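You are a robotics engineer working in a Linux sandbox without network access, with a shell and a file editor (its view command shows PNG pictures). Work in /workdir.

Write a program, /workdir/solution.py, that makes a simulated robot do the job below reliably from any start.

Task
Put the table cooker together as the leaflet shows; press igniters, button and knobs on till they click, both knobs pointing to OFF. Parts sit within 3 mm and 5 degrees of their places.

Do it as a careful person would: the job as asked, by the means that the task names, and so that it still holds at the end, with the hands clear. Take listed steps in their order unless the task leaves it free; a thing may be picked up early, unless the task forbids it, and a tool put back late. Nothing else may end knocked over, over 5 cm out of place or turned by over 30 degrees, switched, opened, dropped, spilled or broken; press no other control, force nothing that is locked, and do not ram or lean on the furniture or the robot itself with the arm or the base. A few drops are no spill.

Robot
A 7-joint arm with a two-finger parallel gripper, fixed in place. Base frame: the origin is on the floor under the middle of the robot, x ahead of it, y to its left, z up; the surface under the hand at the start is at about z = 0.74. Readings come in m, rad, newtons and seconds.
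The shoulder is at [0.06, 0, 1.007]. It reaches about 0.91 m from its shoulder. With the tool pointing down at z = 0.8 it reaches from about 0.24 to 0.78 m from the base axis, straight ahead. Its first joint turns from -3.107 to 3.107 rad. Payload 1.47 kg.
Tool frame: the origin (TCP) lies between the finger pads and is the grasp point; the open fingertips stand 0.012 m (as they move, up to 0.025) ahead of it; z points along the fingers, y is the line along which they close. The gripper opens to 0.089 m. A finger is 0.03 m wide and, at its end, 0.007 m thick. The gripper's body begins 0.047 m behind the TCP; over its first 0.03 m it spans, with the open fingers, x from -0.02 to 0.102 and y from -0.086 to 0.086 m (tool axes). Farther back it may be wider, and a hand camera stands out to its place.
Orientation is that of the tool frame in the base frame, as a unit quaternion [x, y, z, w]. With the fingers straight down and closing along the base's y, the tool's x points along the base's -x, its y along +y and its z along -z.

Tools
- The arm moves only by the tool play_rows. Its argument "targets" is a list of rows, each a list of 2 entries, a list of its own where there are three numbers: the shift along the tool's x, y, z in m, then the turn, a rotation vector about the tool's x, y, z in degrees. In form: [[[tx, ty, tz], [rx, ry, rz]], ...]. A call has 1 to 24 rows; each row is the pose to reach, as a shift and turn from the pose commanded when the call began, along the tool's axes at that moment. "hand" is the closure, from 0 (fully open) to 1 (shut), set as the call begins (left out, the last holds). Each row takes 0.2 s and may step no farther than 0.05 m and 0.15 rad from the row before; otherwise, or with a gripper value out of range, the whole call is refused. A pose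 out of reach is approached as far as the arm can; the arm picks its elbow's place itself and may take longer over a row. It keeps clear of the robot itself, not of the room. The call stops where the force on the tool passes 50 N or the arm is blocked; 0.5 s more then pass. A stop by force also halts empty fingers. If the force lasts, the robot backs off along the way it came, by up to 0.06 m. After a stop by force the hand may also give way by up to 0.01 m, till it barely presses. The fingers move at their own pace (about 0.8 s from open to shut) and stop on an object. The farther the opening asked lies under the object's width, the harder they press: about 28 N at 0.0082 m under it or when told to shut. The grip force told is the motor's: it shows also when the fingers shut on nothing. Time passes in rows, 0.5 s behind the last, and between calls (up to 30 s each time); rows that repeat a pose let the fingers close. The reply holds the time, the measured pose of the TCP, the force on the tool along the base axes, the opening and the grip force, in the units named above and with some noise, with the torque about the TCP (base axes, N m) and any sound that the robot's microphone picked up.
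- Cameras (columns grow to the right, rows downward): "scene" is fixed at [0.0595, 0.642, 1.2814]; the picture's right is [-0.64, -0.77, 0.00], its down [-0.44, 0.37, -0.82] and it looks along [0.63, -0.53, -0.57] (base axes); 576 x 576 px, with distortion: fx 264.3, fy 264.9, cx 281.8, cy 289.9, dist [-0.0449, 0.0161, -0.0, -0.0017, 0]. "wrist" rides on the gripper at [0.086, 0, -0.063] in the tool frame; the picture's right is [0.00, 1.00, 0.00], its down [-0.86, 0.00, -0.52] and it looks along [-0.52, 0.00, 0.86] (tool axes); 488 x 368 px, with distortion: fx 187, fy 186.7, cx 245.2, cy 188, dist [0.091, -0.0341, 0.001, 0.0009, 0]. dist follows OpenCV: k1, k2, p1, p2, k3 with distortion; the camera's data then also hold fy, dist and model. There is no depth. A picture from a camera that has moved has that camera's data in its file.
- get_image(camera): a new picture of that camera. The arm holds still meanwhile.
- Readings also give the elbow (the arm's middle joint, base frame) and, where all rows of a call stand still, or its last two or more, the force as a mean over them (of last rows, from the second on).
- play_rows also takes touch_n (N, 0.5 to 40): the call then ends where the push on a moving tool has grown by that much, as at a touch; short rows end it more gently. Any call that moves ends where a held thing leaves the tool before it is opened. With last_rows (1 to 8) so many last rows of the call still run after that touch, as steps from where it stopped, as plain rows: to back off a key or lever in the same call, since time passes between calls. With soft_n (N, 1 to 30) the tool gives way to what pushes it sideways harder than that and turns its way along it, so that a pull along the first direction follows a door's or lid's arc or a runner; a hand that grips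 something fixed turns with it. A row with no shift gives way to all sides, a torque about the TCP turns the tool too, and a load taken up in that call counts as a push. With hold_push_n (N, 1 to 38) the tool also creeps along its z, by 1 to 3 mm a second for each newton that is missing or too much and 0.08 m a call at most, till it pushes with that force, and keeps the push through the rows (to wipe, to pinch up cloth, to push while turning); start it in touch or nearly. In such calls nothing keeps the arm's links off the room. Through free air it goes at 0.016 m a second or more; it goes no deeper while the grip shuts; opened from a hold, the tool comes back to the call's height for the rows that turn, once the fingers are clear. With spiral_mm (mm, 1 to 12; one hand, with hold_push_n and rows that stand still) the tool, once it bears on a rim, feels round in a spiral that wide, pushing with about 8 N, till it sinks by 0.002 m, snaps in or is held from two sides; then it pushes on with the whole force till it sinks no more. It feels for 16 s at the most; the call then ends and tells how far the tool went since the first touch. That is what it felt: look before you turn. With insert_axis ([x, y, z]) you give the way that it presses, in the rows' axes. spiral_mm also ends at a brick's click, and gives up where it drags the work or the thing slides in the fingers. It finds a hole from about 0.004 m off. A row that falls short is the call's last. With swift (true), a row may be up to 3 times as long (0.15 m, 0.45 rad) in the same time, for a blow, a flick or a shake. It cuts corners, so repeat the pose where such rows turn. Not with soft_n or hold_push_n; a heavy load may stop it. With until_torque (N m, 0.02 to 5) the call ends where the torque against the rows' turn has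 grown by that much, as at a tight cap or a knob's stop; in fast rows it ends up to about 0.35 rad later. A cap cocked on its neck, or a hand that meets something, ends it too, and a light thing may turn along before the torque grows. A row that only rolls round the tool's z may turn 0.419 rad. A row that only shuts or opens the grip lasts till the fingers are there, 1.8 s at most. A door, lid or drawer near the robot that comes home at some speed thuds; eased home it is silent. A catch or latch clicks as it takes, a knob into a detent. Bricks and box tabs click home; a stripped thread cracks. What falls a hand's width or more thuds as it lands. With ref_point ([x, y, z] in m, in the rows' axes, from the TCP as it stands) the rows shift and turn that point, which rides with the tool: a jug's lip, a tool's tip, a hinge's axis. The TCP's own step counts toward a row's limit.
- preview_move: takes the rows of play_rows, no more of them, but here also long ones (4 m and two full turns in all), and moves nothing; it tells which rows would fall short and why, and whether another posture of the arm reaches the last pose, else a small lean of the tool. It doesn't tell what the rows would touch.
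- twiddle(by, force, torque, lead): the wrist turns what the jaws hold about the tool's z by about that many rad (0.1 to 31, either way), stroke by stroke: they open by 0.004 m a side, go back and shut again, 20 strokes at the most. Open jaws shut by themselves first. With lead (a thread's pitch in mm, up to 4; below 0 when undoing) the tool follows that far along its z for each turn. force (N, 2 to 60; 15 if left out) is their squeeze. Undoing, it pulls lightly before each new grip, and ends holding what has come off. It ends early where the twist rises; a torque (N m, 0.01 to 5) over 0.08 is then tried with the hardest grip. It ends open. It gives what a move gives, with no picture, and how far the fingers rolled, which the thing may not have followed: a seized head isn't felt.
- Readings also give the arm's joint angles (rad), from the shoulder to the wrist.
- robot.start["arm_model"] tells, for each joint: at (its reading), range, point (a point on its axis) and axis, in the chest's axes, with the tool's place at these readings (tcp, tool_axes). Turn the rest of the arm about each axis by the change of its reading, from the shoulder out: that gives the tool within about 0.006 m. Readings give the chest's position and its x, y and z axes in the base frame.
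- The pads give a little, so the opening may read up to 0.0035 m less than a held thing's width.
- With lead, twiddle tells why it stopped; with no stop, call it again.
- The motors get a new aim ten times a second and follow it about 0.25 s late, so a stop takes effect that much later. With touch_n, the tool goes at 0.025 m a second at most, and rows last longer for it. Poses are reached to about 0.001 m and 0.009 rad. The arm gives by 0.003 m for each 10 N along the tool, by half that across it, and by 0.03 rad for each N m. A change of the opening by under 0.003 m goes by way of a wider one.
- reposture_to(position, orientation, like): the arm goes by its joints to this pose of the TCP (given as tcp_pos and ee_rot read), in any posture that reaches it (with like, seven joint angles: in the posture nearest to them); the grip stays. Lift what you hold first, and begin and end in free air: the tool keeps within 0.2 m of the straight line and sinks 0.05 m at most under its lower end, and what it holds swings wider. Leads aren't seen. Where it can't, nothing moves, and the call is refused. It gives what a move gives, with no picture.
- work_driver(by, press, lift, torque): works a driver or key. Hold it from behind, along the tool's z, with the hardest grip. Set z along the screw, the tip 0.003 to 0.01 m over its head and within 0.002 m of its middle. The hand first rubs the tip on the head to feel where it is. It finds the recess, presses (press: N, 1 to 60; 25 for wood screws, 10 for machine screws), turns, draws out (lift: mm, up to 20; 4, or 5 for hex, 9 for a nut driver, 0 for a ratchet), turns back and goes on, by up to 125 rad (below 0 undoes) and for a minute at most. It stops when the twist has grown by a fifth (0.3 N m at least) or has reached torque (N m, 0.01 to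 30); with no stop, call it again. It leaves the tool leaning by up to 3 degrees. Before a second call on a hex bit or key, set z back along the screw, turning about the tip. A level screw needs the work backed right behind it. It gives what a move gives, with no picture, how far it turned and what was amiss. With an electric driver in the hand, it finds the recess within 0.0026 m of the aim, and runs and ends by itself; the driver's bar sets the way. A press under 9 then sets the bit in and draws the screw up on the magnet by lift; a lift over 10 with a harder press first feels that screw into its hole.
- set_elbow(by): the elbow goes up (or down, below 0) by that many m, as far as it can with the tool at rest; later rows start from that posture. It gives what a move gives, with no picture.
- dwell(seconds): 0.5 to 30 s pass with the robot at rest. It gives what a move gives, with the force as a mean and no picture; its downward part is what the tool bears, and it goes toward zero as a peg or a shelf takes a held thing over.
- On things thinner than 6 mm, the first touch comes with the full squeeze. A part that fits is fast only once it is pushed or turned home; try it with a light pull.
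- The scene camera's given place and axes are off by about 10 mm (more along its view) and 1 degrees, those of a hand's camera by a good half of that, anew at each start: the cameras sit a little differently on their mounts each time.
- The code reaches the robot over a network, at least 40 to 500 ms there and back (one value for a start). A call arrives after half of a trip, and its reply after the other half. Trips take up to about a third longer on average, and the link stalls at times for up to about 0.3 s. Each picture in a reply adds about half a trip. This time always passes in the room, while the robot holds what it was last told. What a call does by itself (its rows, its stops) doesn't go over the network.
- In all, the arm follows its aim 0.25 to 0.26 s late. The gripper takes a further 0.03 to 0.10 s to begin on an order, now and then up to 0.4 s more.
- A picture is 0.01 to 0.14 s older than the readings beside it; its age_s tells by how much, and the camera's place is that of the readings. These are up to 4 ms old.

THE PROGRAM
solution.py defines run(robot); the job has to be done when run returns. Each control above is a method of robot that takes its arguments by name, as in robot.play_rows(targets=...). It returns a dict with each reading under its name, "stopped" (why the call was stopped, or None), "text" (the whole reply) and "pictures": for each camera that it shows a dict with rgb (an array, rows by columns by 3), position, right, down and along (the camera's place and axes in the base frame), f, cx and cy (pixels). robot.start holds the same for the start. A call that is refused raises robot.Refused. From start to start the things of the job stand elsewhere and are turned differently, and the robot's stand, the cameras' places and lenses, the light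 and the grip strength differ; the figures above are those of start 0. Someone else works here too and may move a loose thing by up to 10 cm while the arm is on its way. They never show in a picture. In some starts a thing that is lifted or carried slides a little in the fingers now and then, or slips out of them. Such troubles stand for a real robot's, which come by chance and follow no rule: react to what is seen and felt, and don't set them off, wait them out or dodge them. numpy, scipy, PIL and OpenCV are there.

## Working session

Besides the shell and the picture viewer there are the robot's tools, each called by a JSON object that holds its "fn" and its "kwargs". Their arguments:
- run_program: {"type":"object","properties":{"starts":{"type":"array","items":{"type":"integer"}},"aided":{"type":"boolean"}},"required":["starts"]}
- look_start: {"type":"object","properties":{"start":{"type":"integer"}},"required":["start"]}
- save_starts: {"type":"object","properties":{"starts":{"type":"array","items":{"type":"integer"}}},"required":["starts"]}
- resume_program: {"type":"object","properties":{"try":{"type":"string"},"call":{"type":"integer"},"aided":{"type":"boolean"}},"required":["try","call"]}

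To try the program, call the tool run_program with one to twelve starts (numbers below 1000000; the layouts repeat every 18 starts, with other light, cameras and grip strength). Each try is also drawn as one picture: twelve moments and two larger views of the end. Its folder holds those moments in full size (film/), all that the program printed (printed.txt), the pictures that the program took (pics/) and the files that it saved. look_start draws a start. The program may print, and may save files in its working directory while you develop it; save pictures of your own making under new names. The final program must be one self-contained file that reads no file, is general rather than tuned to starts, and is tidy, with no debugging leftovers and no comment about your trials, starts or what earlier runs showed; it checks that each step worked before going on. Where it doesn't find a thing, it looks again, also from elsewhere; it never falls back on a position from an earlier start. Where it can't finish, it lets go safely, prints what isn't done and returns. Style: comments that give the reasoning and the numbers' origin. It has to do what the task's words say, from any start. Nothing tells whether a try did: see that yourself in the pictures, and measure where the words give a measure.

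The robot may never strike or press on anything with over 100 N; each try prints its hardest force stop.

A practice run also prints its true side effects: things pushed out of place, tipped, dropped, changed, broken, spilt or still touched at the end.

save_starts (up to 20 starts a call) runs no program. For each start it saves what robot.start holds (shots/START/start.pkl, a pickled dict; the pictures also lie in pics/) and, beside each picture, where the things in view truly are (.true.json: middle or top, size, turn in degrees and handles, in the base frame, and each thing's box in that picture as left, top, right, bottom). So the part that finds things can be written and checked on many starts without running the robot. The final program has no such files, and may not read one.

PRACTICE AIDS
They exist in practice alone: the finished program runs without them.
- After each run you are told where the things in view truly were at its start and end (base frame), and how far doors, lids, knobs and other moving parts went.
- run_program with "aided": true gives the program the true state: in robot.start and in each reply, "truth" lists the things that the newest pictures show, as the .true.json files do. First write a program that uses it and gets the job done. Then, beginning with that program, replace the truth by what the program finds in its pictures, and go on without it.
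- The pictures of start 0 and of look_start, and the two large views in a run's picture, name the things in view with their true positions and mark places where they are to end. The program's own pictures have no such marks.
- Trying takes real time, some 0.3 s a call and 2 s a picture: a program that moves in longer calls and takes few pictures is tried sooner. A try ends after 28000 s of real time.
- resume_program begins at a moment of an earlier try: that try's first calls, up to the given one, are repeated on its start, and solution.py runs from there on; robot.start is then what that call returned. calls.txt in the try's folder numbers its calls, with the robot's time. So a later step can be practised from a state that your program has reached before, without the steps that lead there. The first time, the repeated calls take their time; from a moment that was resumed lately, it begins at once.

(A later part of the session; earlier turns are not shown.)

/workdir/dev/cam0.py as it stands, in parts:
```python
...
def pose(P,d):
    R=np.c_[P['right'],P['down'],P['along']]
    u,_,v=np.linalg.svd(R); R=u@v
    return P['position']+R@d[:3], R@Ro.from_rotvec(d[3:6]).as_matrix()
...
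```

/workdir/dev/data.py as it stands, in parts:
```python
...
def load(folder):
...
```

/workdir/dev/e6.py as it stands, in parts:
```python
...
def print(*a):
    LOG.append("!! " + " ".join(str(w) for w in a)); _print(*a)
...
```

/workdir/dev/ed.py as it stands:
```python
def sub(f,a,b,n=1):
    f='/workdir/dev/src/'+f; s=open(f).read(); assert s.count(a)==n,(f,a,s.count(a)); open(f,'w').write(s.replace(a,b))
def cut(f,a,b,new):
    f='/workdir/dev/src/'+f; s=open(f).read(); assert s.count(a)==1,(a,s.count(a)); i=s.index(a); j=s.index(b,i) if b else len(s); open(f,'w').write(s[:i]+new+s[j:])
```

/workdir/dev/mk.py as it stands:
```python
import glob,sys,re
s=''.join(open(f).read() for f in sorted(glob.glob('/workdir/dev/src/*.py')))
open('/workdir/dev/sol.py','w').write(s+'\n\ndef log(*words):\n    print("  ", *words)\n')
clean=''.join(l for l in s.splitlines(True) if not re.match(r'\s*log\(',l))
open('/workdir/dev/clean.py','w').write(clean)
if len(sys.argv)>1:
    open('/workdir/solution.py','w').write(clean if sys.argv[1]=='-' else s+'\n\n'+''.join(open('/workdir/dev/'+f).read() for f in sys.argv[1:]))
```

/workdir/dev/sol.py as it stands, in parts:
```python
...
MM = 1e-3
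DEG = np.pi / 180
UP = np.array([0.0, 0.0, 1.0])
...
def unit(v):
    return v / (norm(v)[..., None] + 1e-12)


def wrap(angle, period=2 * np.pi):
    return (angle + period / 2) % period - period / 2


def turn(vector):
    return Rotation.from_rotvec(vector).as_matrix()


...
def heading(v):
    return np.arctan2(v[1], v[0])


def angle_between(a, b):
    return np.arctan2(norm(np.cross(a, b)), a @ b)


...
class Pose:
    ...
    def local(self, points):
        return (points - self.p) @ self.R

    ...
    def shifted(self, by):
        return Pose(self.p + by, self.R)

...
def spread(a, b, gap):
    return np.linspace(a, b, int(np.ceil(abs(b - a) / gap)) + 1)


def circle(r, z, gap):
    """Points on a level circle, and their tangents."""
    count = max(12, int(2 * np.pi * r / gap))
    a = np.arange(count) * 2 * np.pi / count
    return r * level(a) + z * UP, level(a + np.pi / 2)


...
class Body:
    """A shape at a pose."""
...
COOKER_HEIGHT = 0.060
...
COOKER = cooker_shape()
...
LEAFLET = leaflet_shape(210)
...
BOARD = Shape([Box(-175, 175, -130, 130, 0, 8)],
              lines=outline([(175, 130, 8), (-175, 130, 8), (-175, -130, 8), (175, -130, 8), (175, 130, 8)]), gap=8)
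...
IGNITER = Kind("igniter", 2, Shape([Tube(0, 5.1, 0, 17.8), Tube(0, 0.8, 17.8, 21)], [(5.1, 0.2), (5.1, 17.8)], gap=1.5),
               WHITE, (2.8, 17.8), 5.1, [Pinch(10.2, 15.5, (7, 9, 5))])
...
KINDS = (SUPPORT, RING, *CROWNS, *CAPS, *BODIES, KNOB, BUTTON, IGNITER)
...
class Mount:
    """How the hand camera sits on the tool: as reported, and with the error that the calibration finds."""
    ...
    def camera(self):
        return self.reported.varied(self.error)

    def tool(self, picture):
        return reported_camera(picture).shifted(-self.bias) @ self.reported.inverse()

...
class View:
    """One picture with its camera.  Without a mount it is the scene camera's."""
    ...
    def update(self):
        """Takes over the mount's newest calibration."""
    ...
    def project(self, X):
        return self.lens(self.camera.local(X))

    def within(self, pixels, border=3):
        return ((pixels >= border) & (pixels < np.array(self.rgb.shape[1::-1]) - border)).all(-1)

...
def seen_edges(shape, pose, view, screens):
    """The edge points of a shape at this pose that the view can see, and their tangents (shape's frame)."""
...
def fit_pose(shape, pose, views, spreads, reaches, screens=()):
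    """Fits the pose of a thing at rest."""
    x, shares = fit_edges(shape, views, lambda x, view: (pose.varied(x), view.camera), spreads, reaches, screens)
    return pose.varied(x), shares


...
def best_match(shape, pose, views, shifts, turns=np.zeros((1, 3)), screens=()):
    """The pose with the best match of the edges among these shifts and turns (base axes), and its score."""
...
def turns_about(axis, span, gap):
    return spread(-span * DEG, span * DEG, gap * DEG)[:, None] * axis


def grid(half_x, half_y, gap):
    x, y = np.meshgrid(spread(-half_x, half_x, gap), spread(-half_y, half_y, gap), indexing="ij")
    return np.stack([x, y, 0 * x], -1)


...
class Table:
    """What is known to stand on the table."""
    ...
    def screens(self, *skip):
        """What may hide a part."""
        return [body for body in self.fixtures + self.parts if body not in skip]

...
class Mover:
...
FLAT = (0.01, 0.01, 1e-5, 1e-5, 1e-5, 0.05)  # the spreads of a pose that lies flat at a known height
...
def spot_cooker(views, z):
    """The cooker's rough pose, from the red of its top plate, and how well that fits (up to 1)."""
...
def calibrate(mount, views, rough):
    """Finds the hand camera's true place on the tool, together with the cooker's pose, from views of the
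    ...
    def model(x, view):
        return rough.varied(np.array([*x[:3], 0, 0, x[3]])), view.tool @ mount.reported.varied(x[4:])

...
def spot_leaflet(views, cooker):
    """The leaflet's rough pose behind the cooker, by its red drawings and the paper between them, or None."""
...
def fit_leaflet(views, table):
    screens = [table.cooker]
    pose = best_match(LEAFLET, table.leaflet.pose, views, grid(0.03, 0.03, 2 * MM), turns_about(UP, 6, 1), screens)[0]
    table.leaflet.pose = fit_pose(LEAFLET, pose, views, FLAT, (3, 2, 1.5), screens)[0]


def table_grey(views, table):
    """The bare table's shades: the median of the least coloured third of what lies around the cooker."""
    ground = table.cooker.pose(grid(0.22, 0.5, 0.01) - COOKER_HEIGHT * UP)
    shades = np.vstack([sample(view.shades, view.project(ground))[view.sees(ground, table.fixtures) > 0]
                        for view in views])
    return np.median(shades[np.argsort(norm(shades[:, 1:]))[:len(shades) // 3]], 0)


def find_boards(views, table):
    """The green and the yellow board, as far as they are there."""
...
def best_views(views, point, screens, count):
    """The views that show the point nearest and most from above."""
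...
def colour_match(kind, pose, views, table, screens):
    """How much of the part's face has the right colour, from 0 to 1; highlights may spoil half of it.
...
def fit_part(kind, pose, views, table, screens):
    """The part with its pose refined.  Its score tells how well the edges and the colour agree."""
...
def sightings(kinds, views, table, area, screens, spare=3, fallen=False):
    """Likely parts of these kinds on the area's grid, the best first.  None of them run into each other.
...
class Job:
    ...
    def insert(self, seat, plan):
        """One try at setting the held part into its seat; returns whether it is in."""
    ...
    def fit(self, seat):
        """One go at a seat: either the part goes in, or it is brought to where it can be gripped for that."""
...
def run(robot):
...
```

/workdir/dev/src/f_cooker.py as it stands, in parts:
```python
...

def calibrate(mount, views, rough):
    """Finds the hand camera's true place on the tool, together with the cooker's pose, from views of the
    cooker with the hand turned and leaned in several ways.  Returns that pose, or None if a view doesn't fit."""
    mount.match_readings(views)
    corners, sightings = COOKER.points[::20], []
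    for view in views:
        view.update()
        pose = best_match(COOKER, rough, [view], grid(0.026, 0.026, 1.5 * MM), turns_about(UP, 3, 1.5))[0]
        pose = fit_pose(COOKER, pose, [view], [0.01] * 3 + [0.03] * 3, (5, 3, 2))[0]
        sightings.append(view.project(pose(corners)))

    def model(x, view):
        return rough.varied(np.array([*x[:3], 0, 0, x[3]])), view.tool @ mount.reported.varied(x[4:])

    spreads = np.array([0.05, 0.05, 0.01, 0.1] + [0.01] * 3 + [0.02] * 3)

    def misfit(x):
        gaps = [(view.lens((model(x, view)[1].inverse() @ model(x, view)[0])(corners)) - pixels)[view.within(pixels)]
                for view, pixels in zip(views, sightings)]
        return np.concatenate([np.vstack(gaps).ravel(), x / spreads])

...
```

```bash
cd /workdir/dev; cat > raw.py <<'E'
from sol import *
import pickle, glob, json, os
from PIL import Image
def raw(run):
    folder='/workdir/runs/'+run
    start=pickle.load(open('/workdir/shots/%s/start.pkl'%run.split('start')[1],'rb')); mount=Mount(start)
    views={}
    for f in sorted(glob.glob(folder+'/pics/*.png')):
        pic=json.load(open(f[:-3]+'json')); pic['rgb']=np.array(Image.open(f).convert('RGB')); n=os.path.basename(f)[:-4]
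        if 'scene' in n: views[n]=View(pic)
        else:
            t=mount.tool(pic)
            views[n]=View(pic,mount,dict(tcp_pos=t.p,ee_rot=Rotation.from_matrix(t.R).as_quat(),width=0.089))
    return start,mount,views
def sheet(V,cols=3,draw=None):
    I=[]
    for k,v in enumerate(V):
        im=(255*(v.rgb[...,::-1]/255.)**0.75).astype('u1').copy()
        if draw: draw(k,v,im)
        I.append(im)
    while len(I)%cols: I.append(0*I[0])
    cv2.imwrite('/workdir/view/a.png',np.vstack([np.hstack(I[r:r+cols]) for r in range(0,len(I),cols)]))
def dots(im,v,shape,pose,c=(0,255,0)):
    for p in v.project(pose(seen_edges(shape,pose,v,())[0])): cv2.circle(im,tuple(np.round(p).astype(int).tolist()),0,c,-1)
E
cat > /tmp/r1.py <<'E'
import sys; sys.path.insert(0,'/workdir/dev')
from raw import *
import sol
np.set_printoptions(precision=3,suppress=True,linewidth=200)
start,mount,views=raw('021_start115')
W=[v for k,v in views.items() if 'wrist' in k]
rough,score=spot_cooker([views['000_scene'],W[0]],0.8); print(rough.p,heading(rough.R[:,0])/DEG,score)
_fe=sol.fit_edges
def fe(shape,V,model,*a,**k):
    x,s=_fe(shape,V,model,*a,**k)
    print(len(V),x,s[:,0]); global last; last=model(x,V[0])[0]
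    if len(V)>1: M[:]=[model(x,v) for v in V]
    return x,s
M=[]
sol.fit_edges=fe
print(calibrate(mount,W[1:7],rough))
def draw(k,v,im):
    v.camera=M[k][1]; dots(im,v,COOKER,M[k][0])
sheet(W[1:7],3,draw)
E
sleep 5; export OMP_NUM_THREADS=1; python3 /tmp/r1.py
```

```text
[0.36  0.408 0.8  ] 48.0 0.70616984
1 [ 0.003 -0.003  0.003  0.004  0.025  0.005] [0.325]
1 [-0.007  0.003  0.008 -0.023 -0.021 -0.025] [0.415]
1 [ 0.001  0.005  0.006  0.001  0.002 -0.015] [0.307]
1 [ 0.002 -0.004  0.005  0.01   0.023  0.014] [0.279]
1 [ 0.006 -0.007  0.008  0.005  0.019  0.004] [0.601]
1 [ 0.004 -0.002  0.002 -0.003  0.025  0.007] [0.333]
6 [-0.001 -0.002 -0.002 -0.075  0.003  0.004  0.008 -0.009 -0.021  0.066] [0.346 0.328 0.222 0.307 0.217 0.396]
None
```

View /workdir/view/a.png

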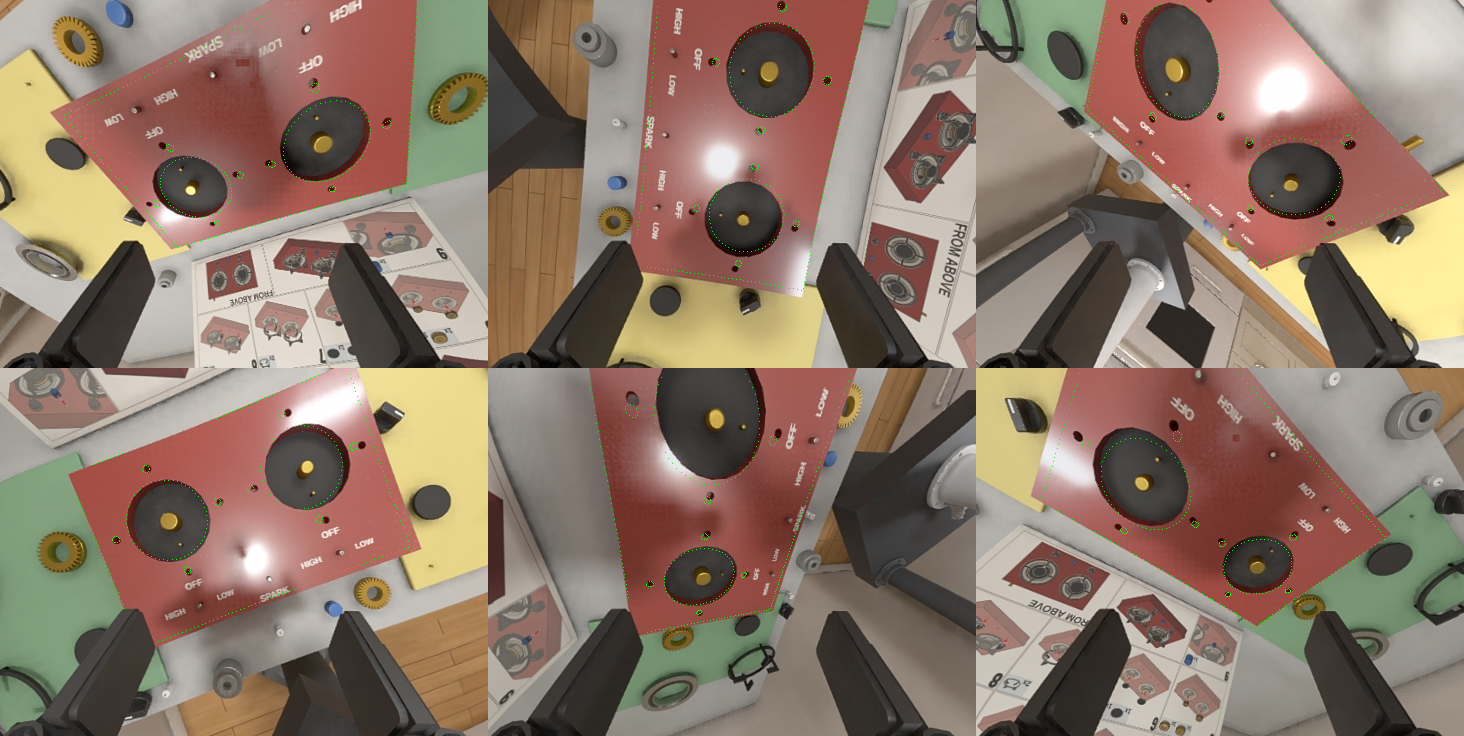

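```bash
cd /workdir/dev; cat > /tmp/p1.py <<'E'
from ed import *
sub('f_cooker.py','''    corners, sightings = COOKER.points[::20], []
    for view in views:
        view.update()
        pose = best_match(COOKER, rough, [view], grid(0.026, 0.026, 1.5 * MM), turns_about(UP, 3, 1.5))[0]
        pose = fit_pose(COOKER, pose, [view], [0.01] * 3 + [0.03] * 3, (5, 3, 2))[0]
        sightings.append(view.project(pose(corners)))
''','''    corners, outlines = COOKER.points[::20], []
    for view in views:
        view.update()
        outlines.append(view.project(cooker_in(view, rough)(corners)))
''')
sub('f_cooker.py','for view, pixels in zip(views, sightings)]','for view, pixels in zip(views, outlines)]')
sub('f_cooker.py','''def calibrate(mount, views, rough):
''','''def cooker_in(view, rough):
    """The cooker's pose as one uncalibrated view shows it.  The camera's place is least sure along its
    view, so distances up to 30 mm either way are tried."""
    shifts, turns, toward = grid(0.03, 0.03, 1.5 * MM), turns_about(UP, 4.5, 1.5), unit(view.camera.p - rough.p)
    matches = [best_match(COOKER, rough.shifted(by * toward), [view], shifts, turns) for by in spread(-0.03, 0.03, 6 * MM)]
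    fits = [fit_pose(COOKER, pose, [view], [0.01] * 3 + [0.03] * 3, (5, 3, 2, 1.5))
            for pose, _ in sorted(matches, key=lambda match: -match[1])[:3]]
    return max(fits, key=lambda fit: fit[1][0, 0])[0]


def calibrate(mount, views, rough):
''')
E
PYTHONPATH=. python3 /tmp/p1.py; python3 mk.py; export OMP_NUM_THREADS=1 OPENBLAS_NUM_THREADS=1; time python3 /tmp/r1.py | tail -3; cat > /tmp/r2.py <<'E'
import sys; sys.path.insert(0,'/workdir/dev')
from data import *
np.set_printoptions(precision=1,suppress=True,linewidth=200)
rng=np.random.default_rng(int(sys.argv[1]))
for f in sorted(glob.glob('/workdir/runs/01[689]_*'))[int(sys.argv[1])::2]:
    if not os.path.exists(f+'/rec.pkl'): continue
    d,mount0,first,views,cooker,T=load(f)
    err=Pose(rng.normal(size=3)*[0.007,0.007,0.016],turn(rng.normal(size=3)*1.0*DEG))
    def bad(pic,mount0=mount0):
        c=mount0.tool(pic)@mount0.camera@err
        return dict(pic,position=c.p+mount0.bias,right=c.R[:,0],down=c.R[:,1],along=c.R[:,2])
    start=dict(d['start'],pictures=dict(d['start']['pictures'],wrist=bad(d['start']['pictures']['wrist'])))
    mount=Mount(start)
    V=[View(bad(r['picture']),mount,r['reply']) for r in d['rec'] if r['wrist']][:6]
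    rough,score=spot_cooker([first[0],View(start['pictures']['wrist'],mount,start)],0.8)
    t=time.time(); pose=calibrate(mount,V,rough)
    print(f[-11:],'own',mount0.error[:3]/MM,'err',err.p/MM,'rough',(rough.p-cooker.p)[:2]/MM,round(wrap(heading(rough.R[:,0])-heading(cooker.R[:,0]))/DEG,1),round(score,2),'->',pose and ((pose.p-cooker.p)/MM,(mount.camera.p-mount0.camera.p)/MM),round(time.time()-t,1),flush=True)
E
(timeout 500 python3 /tmp/r2.py 0 > /tmp/o0 & timeout 500 python3 /tmp/r2.py 1 > /tmp/o1; wait); cat /tmp/o0 /tmp/o1 | sed 's/array//g'
```

```text
1 [-0.    -0.004  0.008 -0.005  0.01  -0.004] [0.985]
6 [ 0. -0. -0. -0. -0. -0. -0. -0.  0.  0.] [0.978 0.967 0.971 0.974 0.982 0.982]
<sol.Pose object at 0x7f5625734bf0>
016_start42 own [-2.9 -4.4  0.7] err [ 0.9 -0.9 10.2] rough [-4.1 -2.2] -0.0 0.74 -> (([-0., -0., -0.]), ([0., 0., 0.])) 23.2
016_start49 own [-4.  -0.2  7.7] err [  9.1   6.6 -11.3] rough [12.   5.9] -0.0 0.54 -> (([-0., -0., -0.]), ([0., 0., 0.])) 20.5
018_start55 own [-6.1  1.9 -5.1] err [-16.3  -1.5 -19.9] rough [1.8 2.1] -0.1 0.61 -> (([-0.,  0., -0.]), ([ 0., -0.,  0.])) 20.0
018_start61 own [ 5.2 -5.3 -7.8] err [ 2.9  7.3 -2.1] rough [8.7 8.3] -3.1 0.65 -> (([ 0., -0.,  0.]), ([ 0., -0.,  0.])) 18.2
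018_start63 own [ 3.7 -0.1 -7.9] err [  6.3   0.7 -11.9] rough [ 0.3 -2.1] 0.3 0.55 -> (([ 0.,  0., -0.]), ([ 0.,  0., -0.])) 17.6
019_start72 own [ 6.8 -5.9 -4.1] err [-7.1 -1.5 -2.5] rough [ -8.1 -10.1] -0.1 0.58 -> (([-0., -0., -0.]), ([-0., -0.,  0.])) 17.0
019_start74 own [-1.1 11.2 -7.5] err [-4.6 -0.9 12.5] rough [-16.   -2.4] -0.2 0.49 -> (([-0.,  0., -0.]), ([-0., -0.,  0.])) 16.8
019_start76 own [-2.8 -1.4  4.8] err [9.4 5.5 4.2] rough [16.  17.7] -5.6 0.37 -> (([0., 0., 0.]), ([0., 0., 0.])) 17.7
019_start78 own [-1.6 -2.   3.4] err [12.6  9.2  5.7] rough [ 7.9 16.1] -0.1 0.73 -> (([ 0., -0.,  0.]), ([ 0.,  0., -0.])) 17.6
019_start80 own [-2.4 -3.9  8.3] err [-9.   2.8  6.9] rough [ -4.1 -14.2] 0.2 0.58 -> (([-0.,  0., -0.]), ([0., 0., 0.])) 18.1
019_start82 own [-2.2  6.9 -4.1] err [-3.1 -8.2 27.8] rough [ 7.7 25.8] -0.2 0.61 -> (([0., 0., 0.]), ([-0.,  0., -0.])) 16.1
016_start47 own [ 2.5 -5.7 -5. ] err [2.4 5.8 5.3] rough [12.2  0. ] 0.1 0.67 -> (([-0.,  0.,  0.]), ([-0., -0., -0.])) 23.0
016_start50 own [-2.  -5.1  7. ] err [-3.8  4.1  5.8] rough [2.1 9.8] -0.1 0.66 -> (([-0., -0.,  0.]), ([-0.,  0., -0.])) 21.7
018_start59 own [1.4 3.7 7.9] err [-5.2 -1.1 -7.7] rough [-11.7  -2.2] -0.2 0.61 -> (([ 0., -0.,  0.]), ([-0., -0., -0.])) 20.2
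018_start62 own [-1.7  1.9 12.6] err [-5.5 -1.8  0.1] rough [1.9 4.1] -0.0 0.5 -> (([0., 0., 0.]), ([0., 0., 0.])) 19.4
018_start65 own [-4.7 -4.   2.1] err [-19.  -13.2  -2.8] rough [-12.  -12.2] 0.0 0.57 -> (([ 0., -0.,  0.]), ([-0., -0., -0.])) 17.7
019_start73 own [ 7.3  0.8 -1.7] err [14.8 -7.8 -6. ] rough [-22.1  25.5] 0.0 0.51 -> None 17.7
019_start75 own [-5.8  1.7  7.4] err [ -3.6 -11.5   2.7] rough [ -3.7 -10.2] 2.9 0.56 -> (([-0., -0.,  0.]), ([ 0.,  0., -0.])) 17.9
019_start77 own [-9.9 -2.8  4.2] err [-0.5 -6.6 -1.6] rough [-6.3  3.9] -0.0 0.47 -> (([ 0., -0.,  0.]), ([ 0., -0.,  0.])) 17.5
019_start81 own [ 6.7  2.5 -9.5] err [4.2 6.2 5.1] rough [18.2  3.5] -0.1 0.47 -> (([-0.,  0.,  0.]), ([0., 0., 0.])) 17.9
019_start83 own [-0.4  4.5 -3.7] err [ 6.2 -7.5 14.6] rough [-17.9  -0.1] 0.1 0.53 -> (([ 0., -0., -0.]), ([-0.,  0.,  0.])) 17.7
real	0m21.483s
user	0m22.164s
sys	0m1.710s
```

View /workdir/runs/021_start119/film.png

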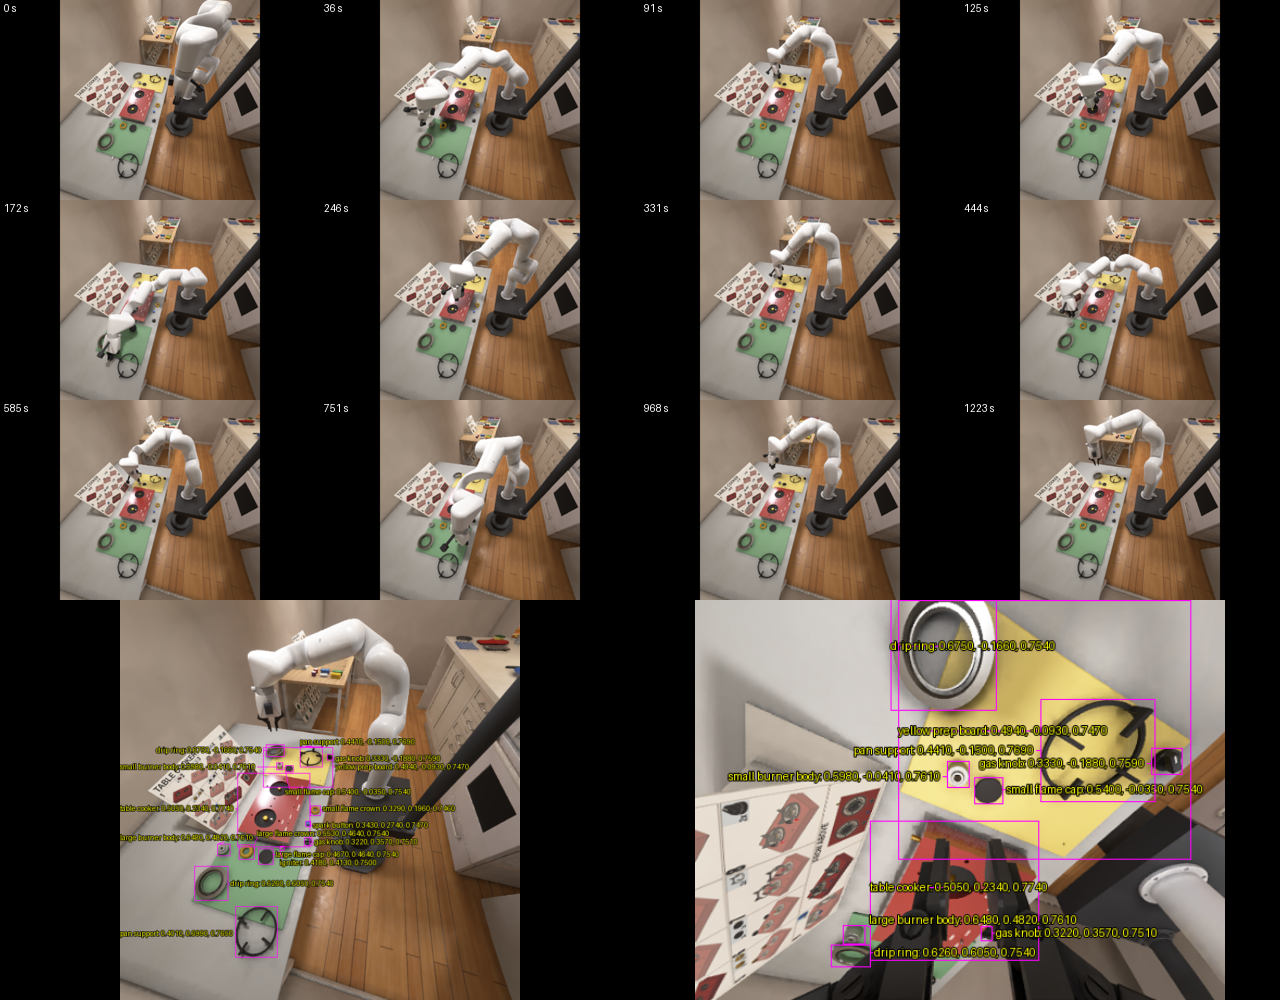

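```bash
cd /workdir/dev; cat >> raw.py <<'E'
def rawsetup(run):
    start,mount,views=raw(run); folder='/workdir/runs/'+run
    W=[v for k,v in views.items() if 'wrist' in k]; far=[views['000_scene'],W[0]]
    table=Table(); cache=folder+'/raw.pkl'
    if os.path.exists(cache): mount.reported,mount.bias,mount.error,cooker,L,table.grey,B=pickle.load(open(cache,'rb'))
    else:
        cooker=calibrate(mount,W[1:7],spot_cooker(far,0.8)[0])
        for v in W: v.update()
        table.cooker=Body(COOKER,cooker); table.z=cooker.p[2]-COOKER_HEIGHT
        table.leaflet=Body(LEAFLET,spot_leaflet(far+W[1:7],cooker)); fit_leaflet(W[1:16],table); L=table.leaflet.pose
        table.grey=table_grey(W[7:16],table); B=[b.pose for b in find_boards(W[7:16],table)]
        pickle.dump((mount.reported,mount.bias,mount.error,cooker,L,table.grey,B),open(cache,'wb'))
    for v in W: v.update()
    table.cooker=Body(COOKER,cooker); table.frame=cooker; table.z=cooker.p[2]-COOKER_HEIGHT
    table.leaflet=Body(LEAFLET,L); table.boards=[Body(BOARD,b) for b in B]
    return start,mount,W[1:],table
def crops(V,p,size=40,zoom=4,cols=6,draw=None):
    I=[]
    for k,v in V:
        u=v.project(np.array(p))
        if not v.within(u) or v.camera.local(np.array(p))[2]<0: continue
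        im=(255*(v.rgb[...,::-1]/255.)**0.75).astype('u1')
        im=cv2.resize(cv2.getRectSubPix(im,(2*size,2*size),tuple(u.tolist())),None,fx=zoom,fy=zoom,interpolation=cv2.INTER_CUBIC)
        cv2.putText(im,str(k),(5,20),0,0.6,(255,0,255),2); I.append(im)
    while len(I)%cols: I.append(0*I[0])
    cv2.imwrite('/workdir/view/a.png',np.vstack([np.hstack(I[r:r+cols]) for r in range(0,len(I),cols)]))
E
cat > /tmp/r3.py <<'E'
import sys; sys.path.insert(0,'/workdir/dev')
from raw import *
np.set_printoptions(precision=3,suppress=True,linewidth=200)
start,mount,W,table=rawsetup('021_start119')
print(len(W),[b.pose.p for b in table.boards])
area=table.cooker.pose(grid(0.31, 0.56, 2.5 * MM) + [0.06, 0, -0.045])
for p in sightings(KINDS,W[:15],table,area,table.screens()): print(p.kind.name,p.middle,round(p.pose.tilt/DEG),round(p.score,2))
p=np.array([0.418,0.413,0.74])
V=best_views(W[:15],p+0.01*UP,table.fixtures,4); print([W.index(v) for v in V])
f=fit_part(IGNITER,Pose(p),V,table,table.screens()); print(f.pose.p,f.score,colour_match(IGNITER,f.pose,V,table,table.screens()),fit_pose(IGNITER.shape,f.pose,V,np.array(FLAT)/100,(1,),table.screens())[1])
crops(list(enumerate(W[:40])),p+0.01*UP,30)
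E
export OMP_NUM_THREADS=1 OPENBLAS_NUM_THREADS=1; time python3 /tmp/r3.py
```

```text
166 [array([0.498, 0.55 , 0.74 ]), array([ 0.497, -0.094,  0.74 ])]
spark button [0.344 0.274 0.747] 0 0.81
small flame crown [0.33  0.196 0.746] 0 0.65
small flame cap [ 0.541 -0.034  0.753] 0 0.64
pan support [ 0.442 -0.15   0.768] 0 0.64
large flame cap [0.468 0.465 0.753] 0 0.64
pan support [0.402 0.7   0.764] 5 0.63
small burner body [ 0.599 -0.041  0.761] 0 0.62
igniter [ 0.638 -0.067  0.758] 0 0.59
drip ring [ 0.677 -0.165  0.754] 8 0.56
gas knob [ 0.335 -0.187  0.758] 0 0.55
drip ring [0.627 0.606 0.754] 0 0.52
large flame crown [0.554 0.464 0.754] 0 0.52
large burner body [0.65  0.482 0.761] 0 0.47
gas knob [0.322 0.357 0.75 ] 0 0.44
igniter [0.527 0.69  0.749] 62 0.38
[9, 7]
[0.417 0.413 0.741] 0.014621700608993881 0.010800727575394194 [[0.143 1.   ]
 [0.167 1.   ]]
real	1m7.488s
user	1m8.719s
sys	0m1.969s
```

View /workdir/view/a.png

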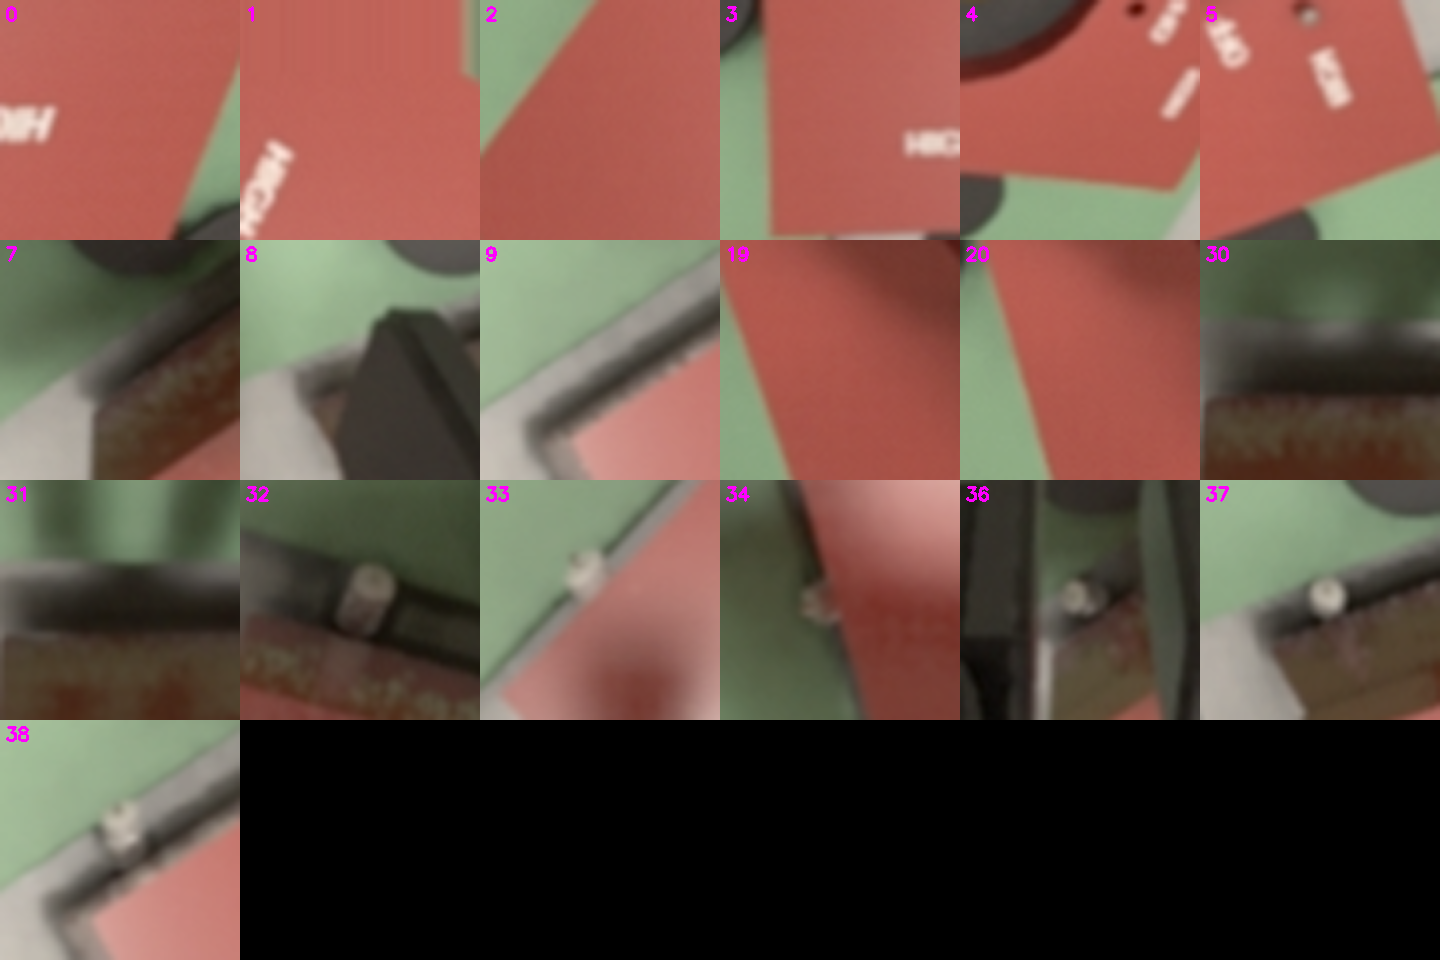

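```bash
cd /workdir/dev; cat > /tmp/r4.py <<'E'
import sys; sys.path.insert(0,'/workdir/dev')
from raw import *
np.set_printoptions(precision=3,suppress=True,linewidth=200)
start,mount,W,table=rawsetup('021_start119')
for k in list(range(24,36))+list(range(44,60)): print(k,W[k].tool.p,round(angle_between(W[k].tool.axis,-UP)/DEG),round(heading(W[k].tool.axis)/DEG))
sheet([W[k] for k in (29,30,31,32,47,48)],3)
E
export OMP_NUM_THREADS=1 OPENBLAS_NUM_THREADS=1; python3 /tmp/r4.py; grep -n -E "igniter (halt|direct)" -A5 /workdir/runs/019_start83/log.txt | cut -c1-170 | tail -32
```

```text
24 [0.526 0.681 0.825] 48 90
25 [ 0.576 -0.134  0.819] 48 126
26 [ 0.568 -0.137  0.825] 0 52
27 [ 0.529 -0.12   0.839] 0 -14
28 [ 0.564 -0.116  0.825] 0 85
29 [ 0.565 -0.116  0.829] 64 -52
30 [0.418 0.413 0.862] 26 -90
31 [0.416 0.426 0.86 ] 34 -89
32 [0.428 0.386 0.876] 1 21
33 [0.357 0.319 0.874] 15 50
34 [0.408 0.392 0.877] 0 6
35 [0.656 0.516 0.894] 30 41
44 [ 0.593 -0.054  0.825] 0 61
45 [ 0.501 -0.04   0.821] 15 -4
46 [ 0.587 -0.036  0.825] 0 -102
47 [ 0.609 -0.015  0.853] 23 -122
48 [ 0.621 -0.017  0.899] 1 1
49 [ 0.486 -0.037  0.908] 15 -4
50 [ 0.609 -0.076  0.899] 0 -42
51 [ 0.673 -0.108  0.916] 15 -9
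52 [ 0.484 -0.087  0.914] 15 -11
53 [ 0.318 -0.125  0.917] 15 -25
54 [0.274 0.026 0.935] 0 -28
55 [0.297 0.194 0.917] 15 40
56 [0.311 0.375 0.915] 15 56
57 [0.347 0.562 0.917] 15 64
58 [0.504 0.518 0.915] 15 50
59 [0.657 0.516 0.9  ] 30 41
2:[38 p18 t92] left igniter direct R 0.64 tilt 0 lean 0 0 roll -0.1 0.6 [0.492 0.319 0.786]
3-[40 p19 t104] hover [0.1 0.  0. ] 0 0.57 0.6 3
4-[44 p19 t110] grip 10.5 10.2 [-0.3  0.1  0.5] [-1.0, 0.6, 0.3]
5-[48 p20 t116] in hand [0.63 0.42] [-0.4  0.1  0.1] [ 0.  -0.4  0. ] 0.4
6-[48 p20 t116] cooker [-0.4 -0.3  0. ] [[0.93 0.49]]
7-[51 p20 t119] over [ 0.2  0.  -0.1] [0. 0. 0.]
--
11:[62 p24 t133] right igniter halt R 0.86 tilt 90 lean 48 48 roll -0.9 -2.4 [ 0.573 -0.135  0.753]
12-[64 p25 t148] hover [-0.2 -0.1  0. ] 90 0.62 0.69 3
13-[70 p25 t155] grip 9.6 10.2 [-0.1 -0.5  0.3] [-0.2, -0.2, -0.3]
14-[74 p26 t163] in hand [0.6  0.41] [0.3 0.5 0.1] [-0. -0.  0.] 0.6
15-[77 p26 t170] set down -0.1 0
16-[86 p29 t184] fallen [([0.564, -0.128, 0.753], 90, 126, np.float64(0.52))]
17:[86 p29 t184] right igniter halt R 0.59 tilt 90 lean 64 26 roll 1.3 -0.7 [0.418 0.393 0.8  ]
18-[88 p30 t212] hover [-0.2  0.2 -0. ] 90 0.52 0.37 3
19-[97 p30 t221] grip 10.2 10.2 [-0.1  0.1  0.6] [-0.5, 0.3, 1.0]
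20-[103 p31 t237] in hand [0.39 0.4 ] [-5.9 -0.2  6.1] [ 0.  12.4 -0. ] 9.3
21-[106 p32 t240] in hand [0.8  0.57] [-0.2 -0.1  0.1] [ 0.   0.3 -0. ] 0.2
22-[108 p32 t246] set down -0.4 0.0015
--
24:[117 p35 t258] right igniter direct R 0.58 tilt 0 lean 0 0 roll 0.1 0.3 [0.491 0.149 0.786]
25-[119 p36 t270] hover [0.  0.2 0. ] 0 0.74 0.76 3
26-[123 p36 t276] grip 10.5 10.2 [0.3 0.5 0.2] [0.4, 0.0, 0.4]
27-[127 p37 t280] in hand [0.85 0.68] [-0.2  0.1  0.4] [ 0.2 -1.   0. ] 0.5
28-[127 p37 t280] cooker [-0.  -0.1  0. ] [[0.9  0.47]]
29-[132 p37 t285] over [-0.1  0.6 -0.2] [ 0.2 -0.2 -0.2]
```

View /workdir/view/a.png

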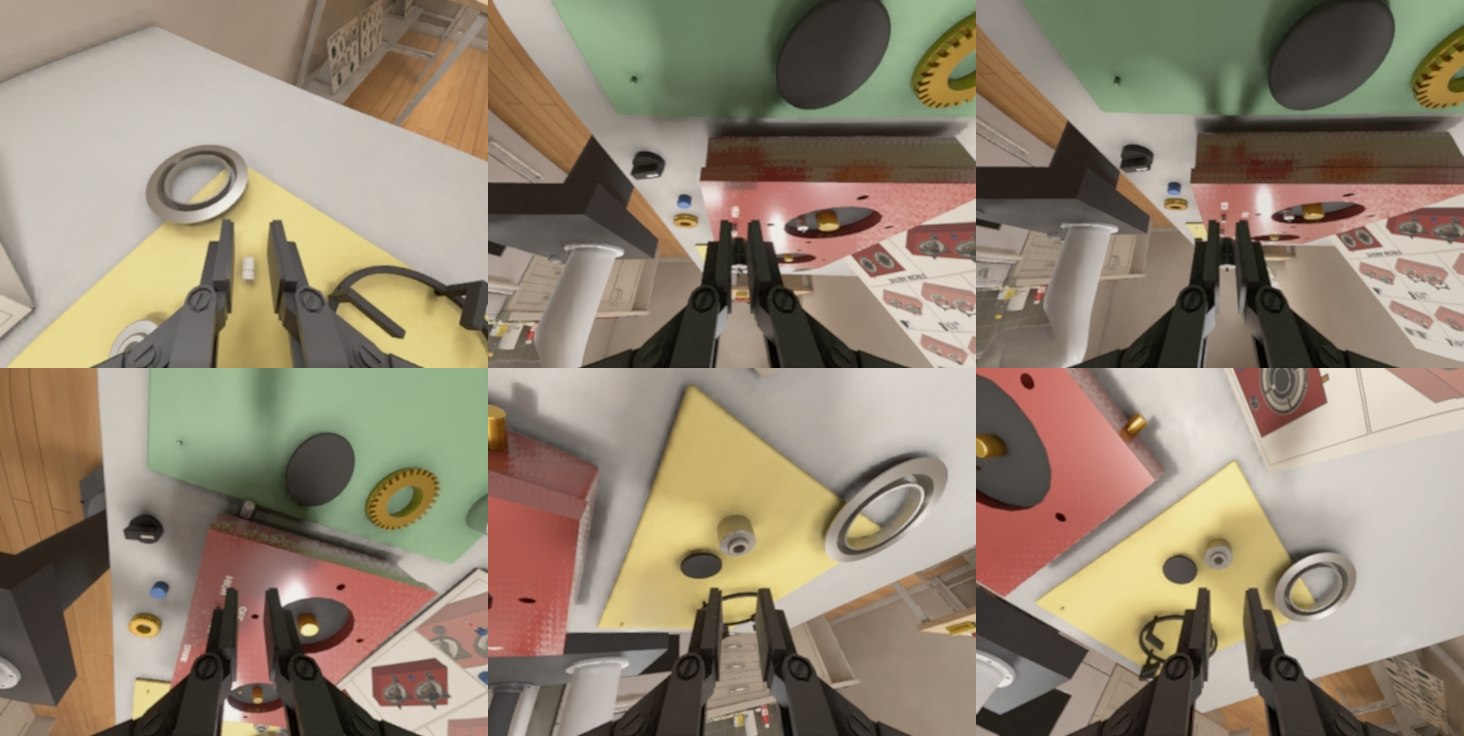

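```bash
cd /workdir/dev; ls; wc -l src/*; ls ../runs | tail -30
```

```text
cam0.py
chain.py
clean.py
crop.py
d10_6.npy
d10_9.npy
data.py
drop.py
e1.py
e2.py
e2lib.py
e3.py
e4.py
e5.py
e6.py
e7.py
e8.py
e9.py
ed.py
fit1.py
fit2.py
held.py
k1.py
k10.py
k11.py
k12.py
k2.py
k3.py
k4.py
k5.py
k6.py
k7.py
k8.py
k9.py
lib0.py
mk.py
ov.py
ovl.py
raw.py
rec.py
rec0.py
sheet.py
short.py
sol.py
src
src_bak3
src_bak4
src_bak5
src_bak6
st.py
st2.py
t1.py
t10.py
t11.py
t12.py
t13.py
t14.py
t15.py
t16.py
t17.py
t18.py
t19.py
t2.py
t3.py
t4.py
t5.py
t6.pkl
t6.py
t7.py
t8.py
t9.py
v1.py
v2.py
v3.py
w1.py
w2.py
w3.py
w4.py
w5.py
w6.py
w7.py
w8.py
w9.py
   279 src/a_geom.py
   194 src/b_models.py
   263 src/c_camera.py
   252 src/d_arm.py
   233 src/e_table.py
   121 src/f_cooker.py
   193 src/g_parts.py
   261 src/h_grips.py
   520 src/i_job.py
  2316 total
018_start55
018_start59
018_start61
018_start62
018_start63
018_start65
019_start72
019_start73
019_start74
019_start75
019_start76
019_start77
019_start78
019_start79
019_start80
019_start81
019_start82
019_start83
020_start84
020_start87
020_start89
021_start102
021_start103
021_start104
021_start105
021_start106
021_start107
021_start114
021_start115
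021_start119
```

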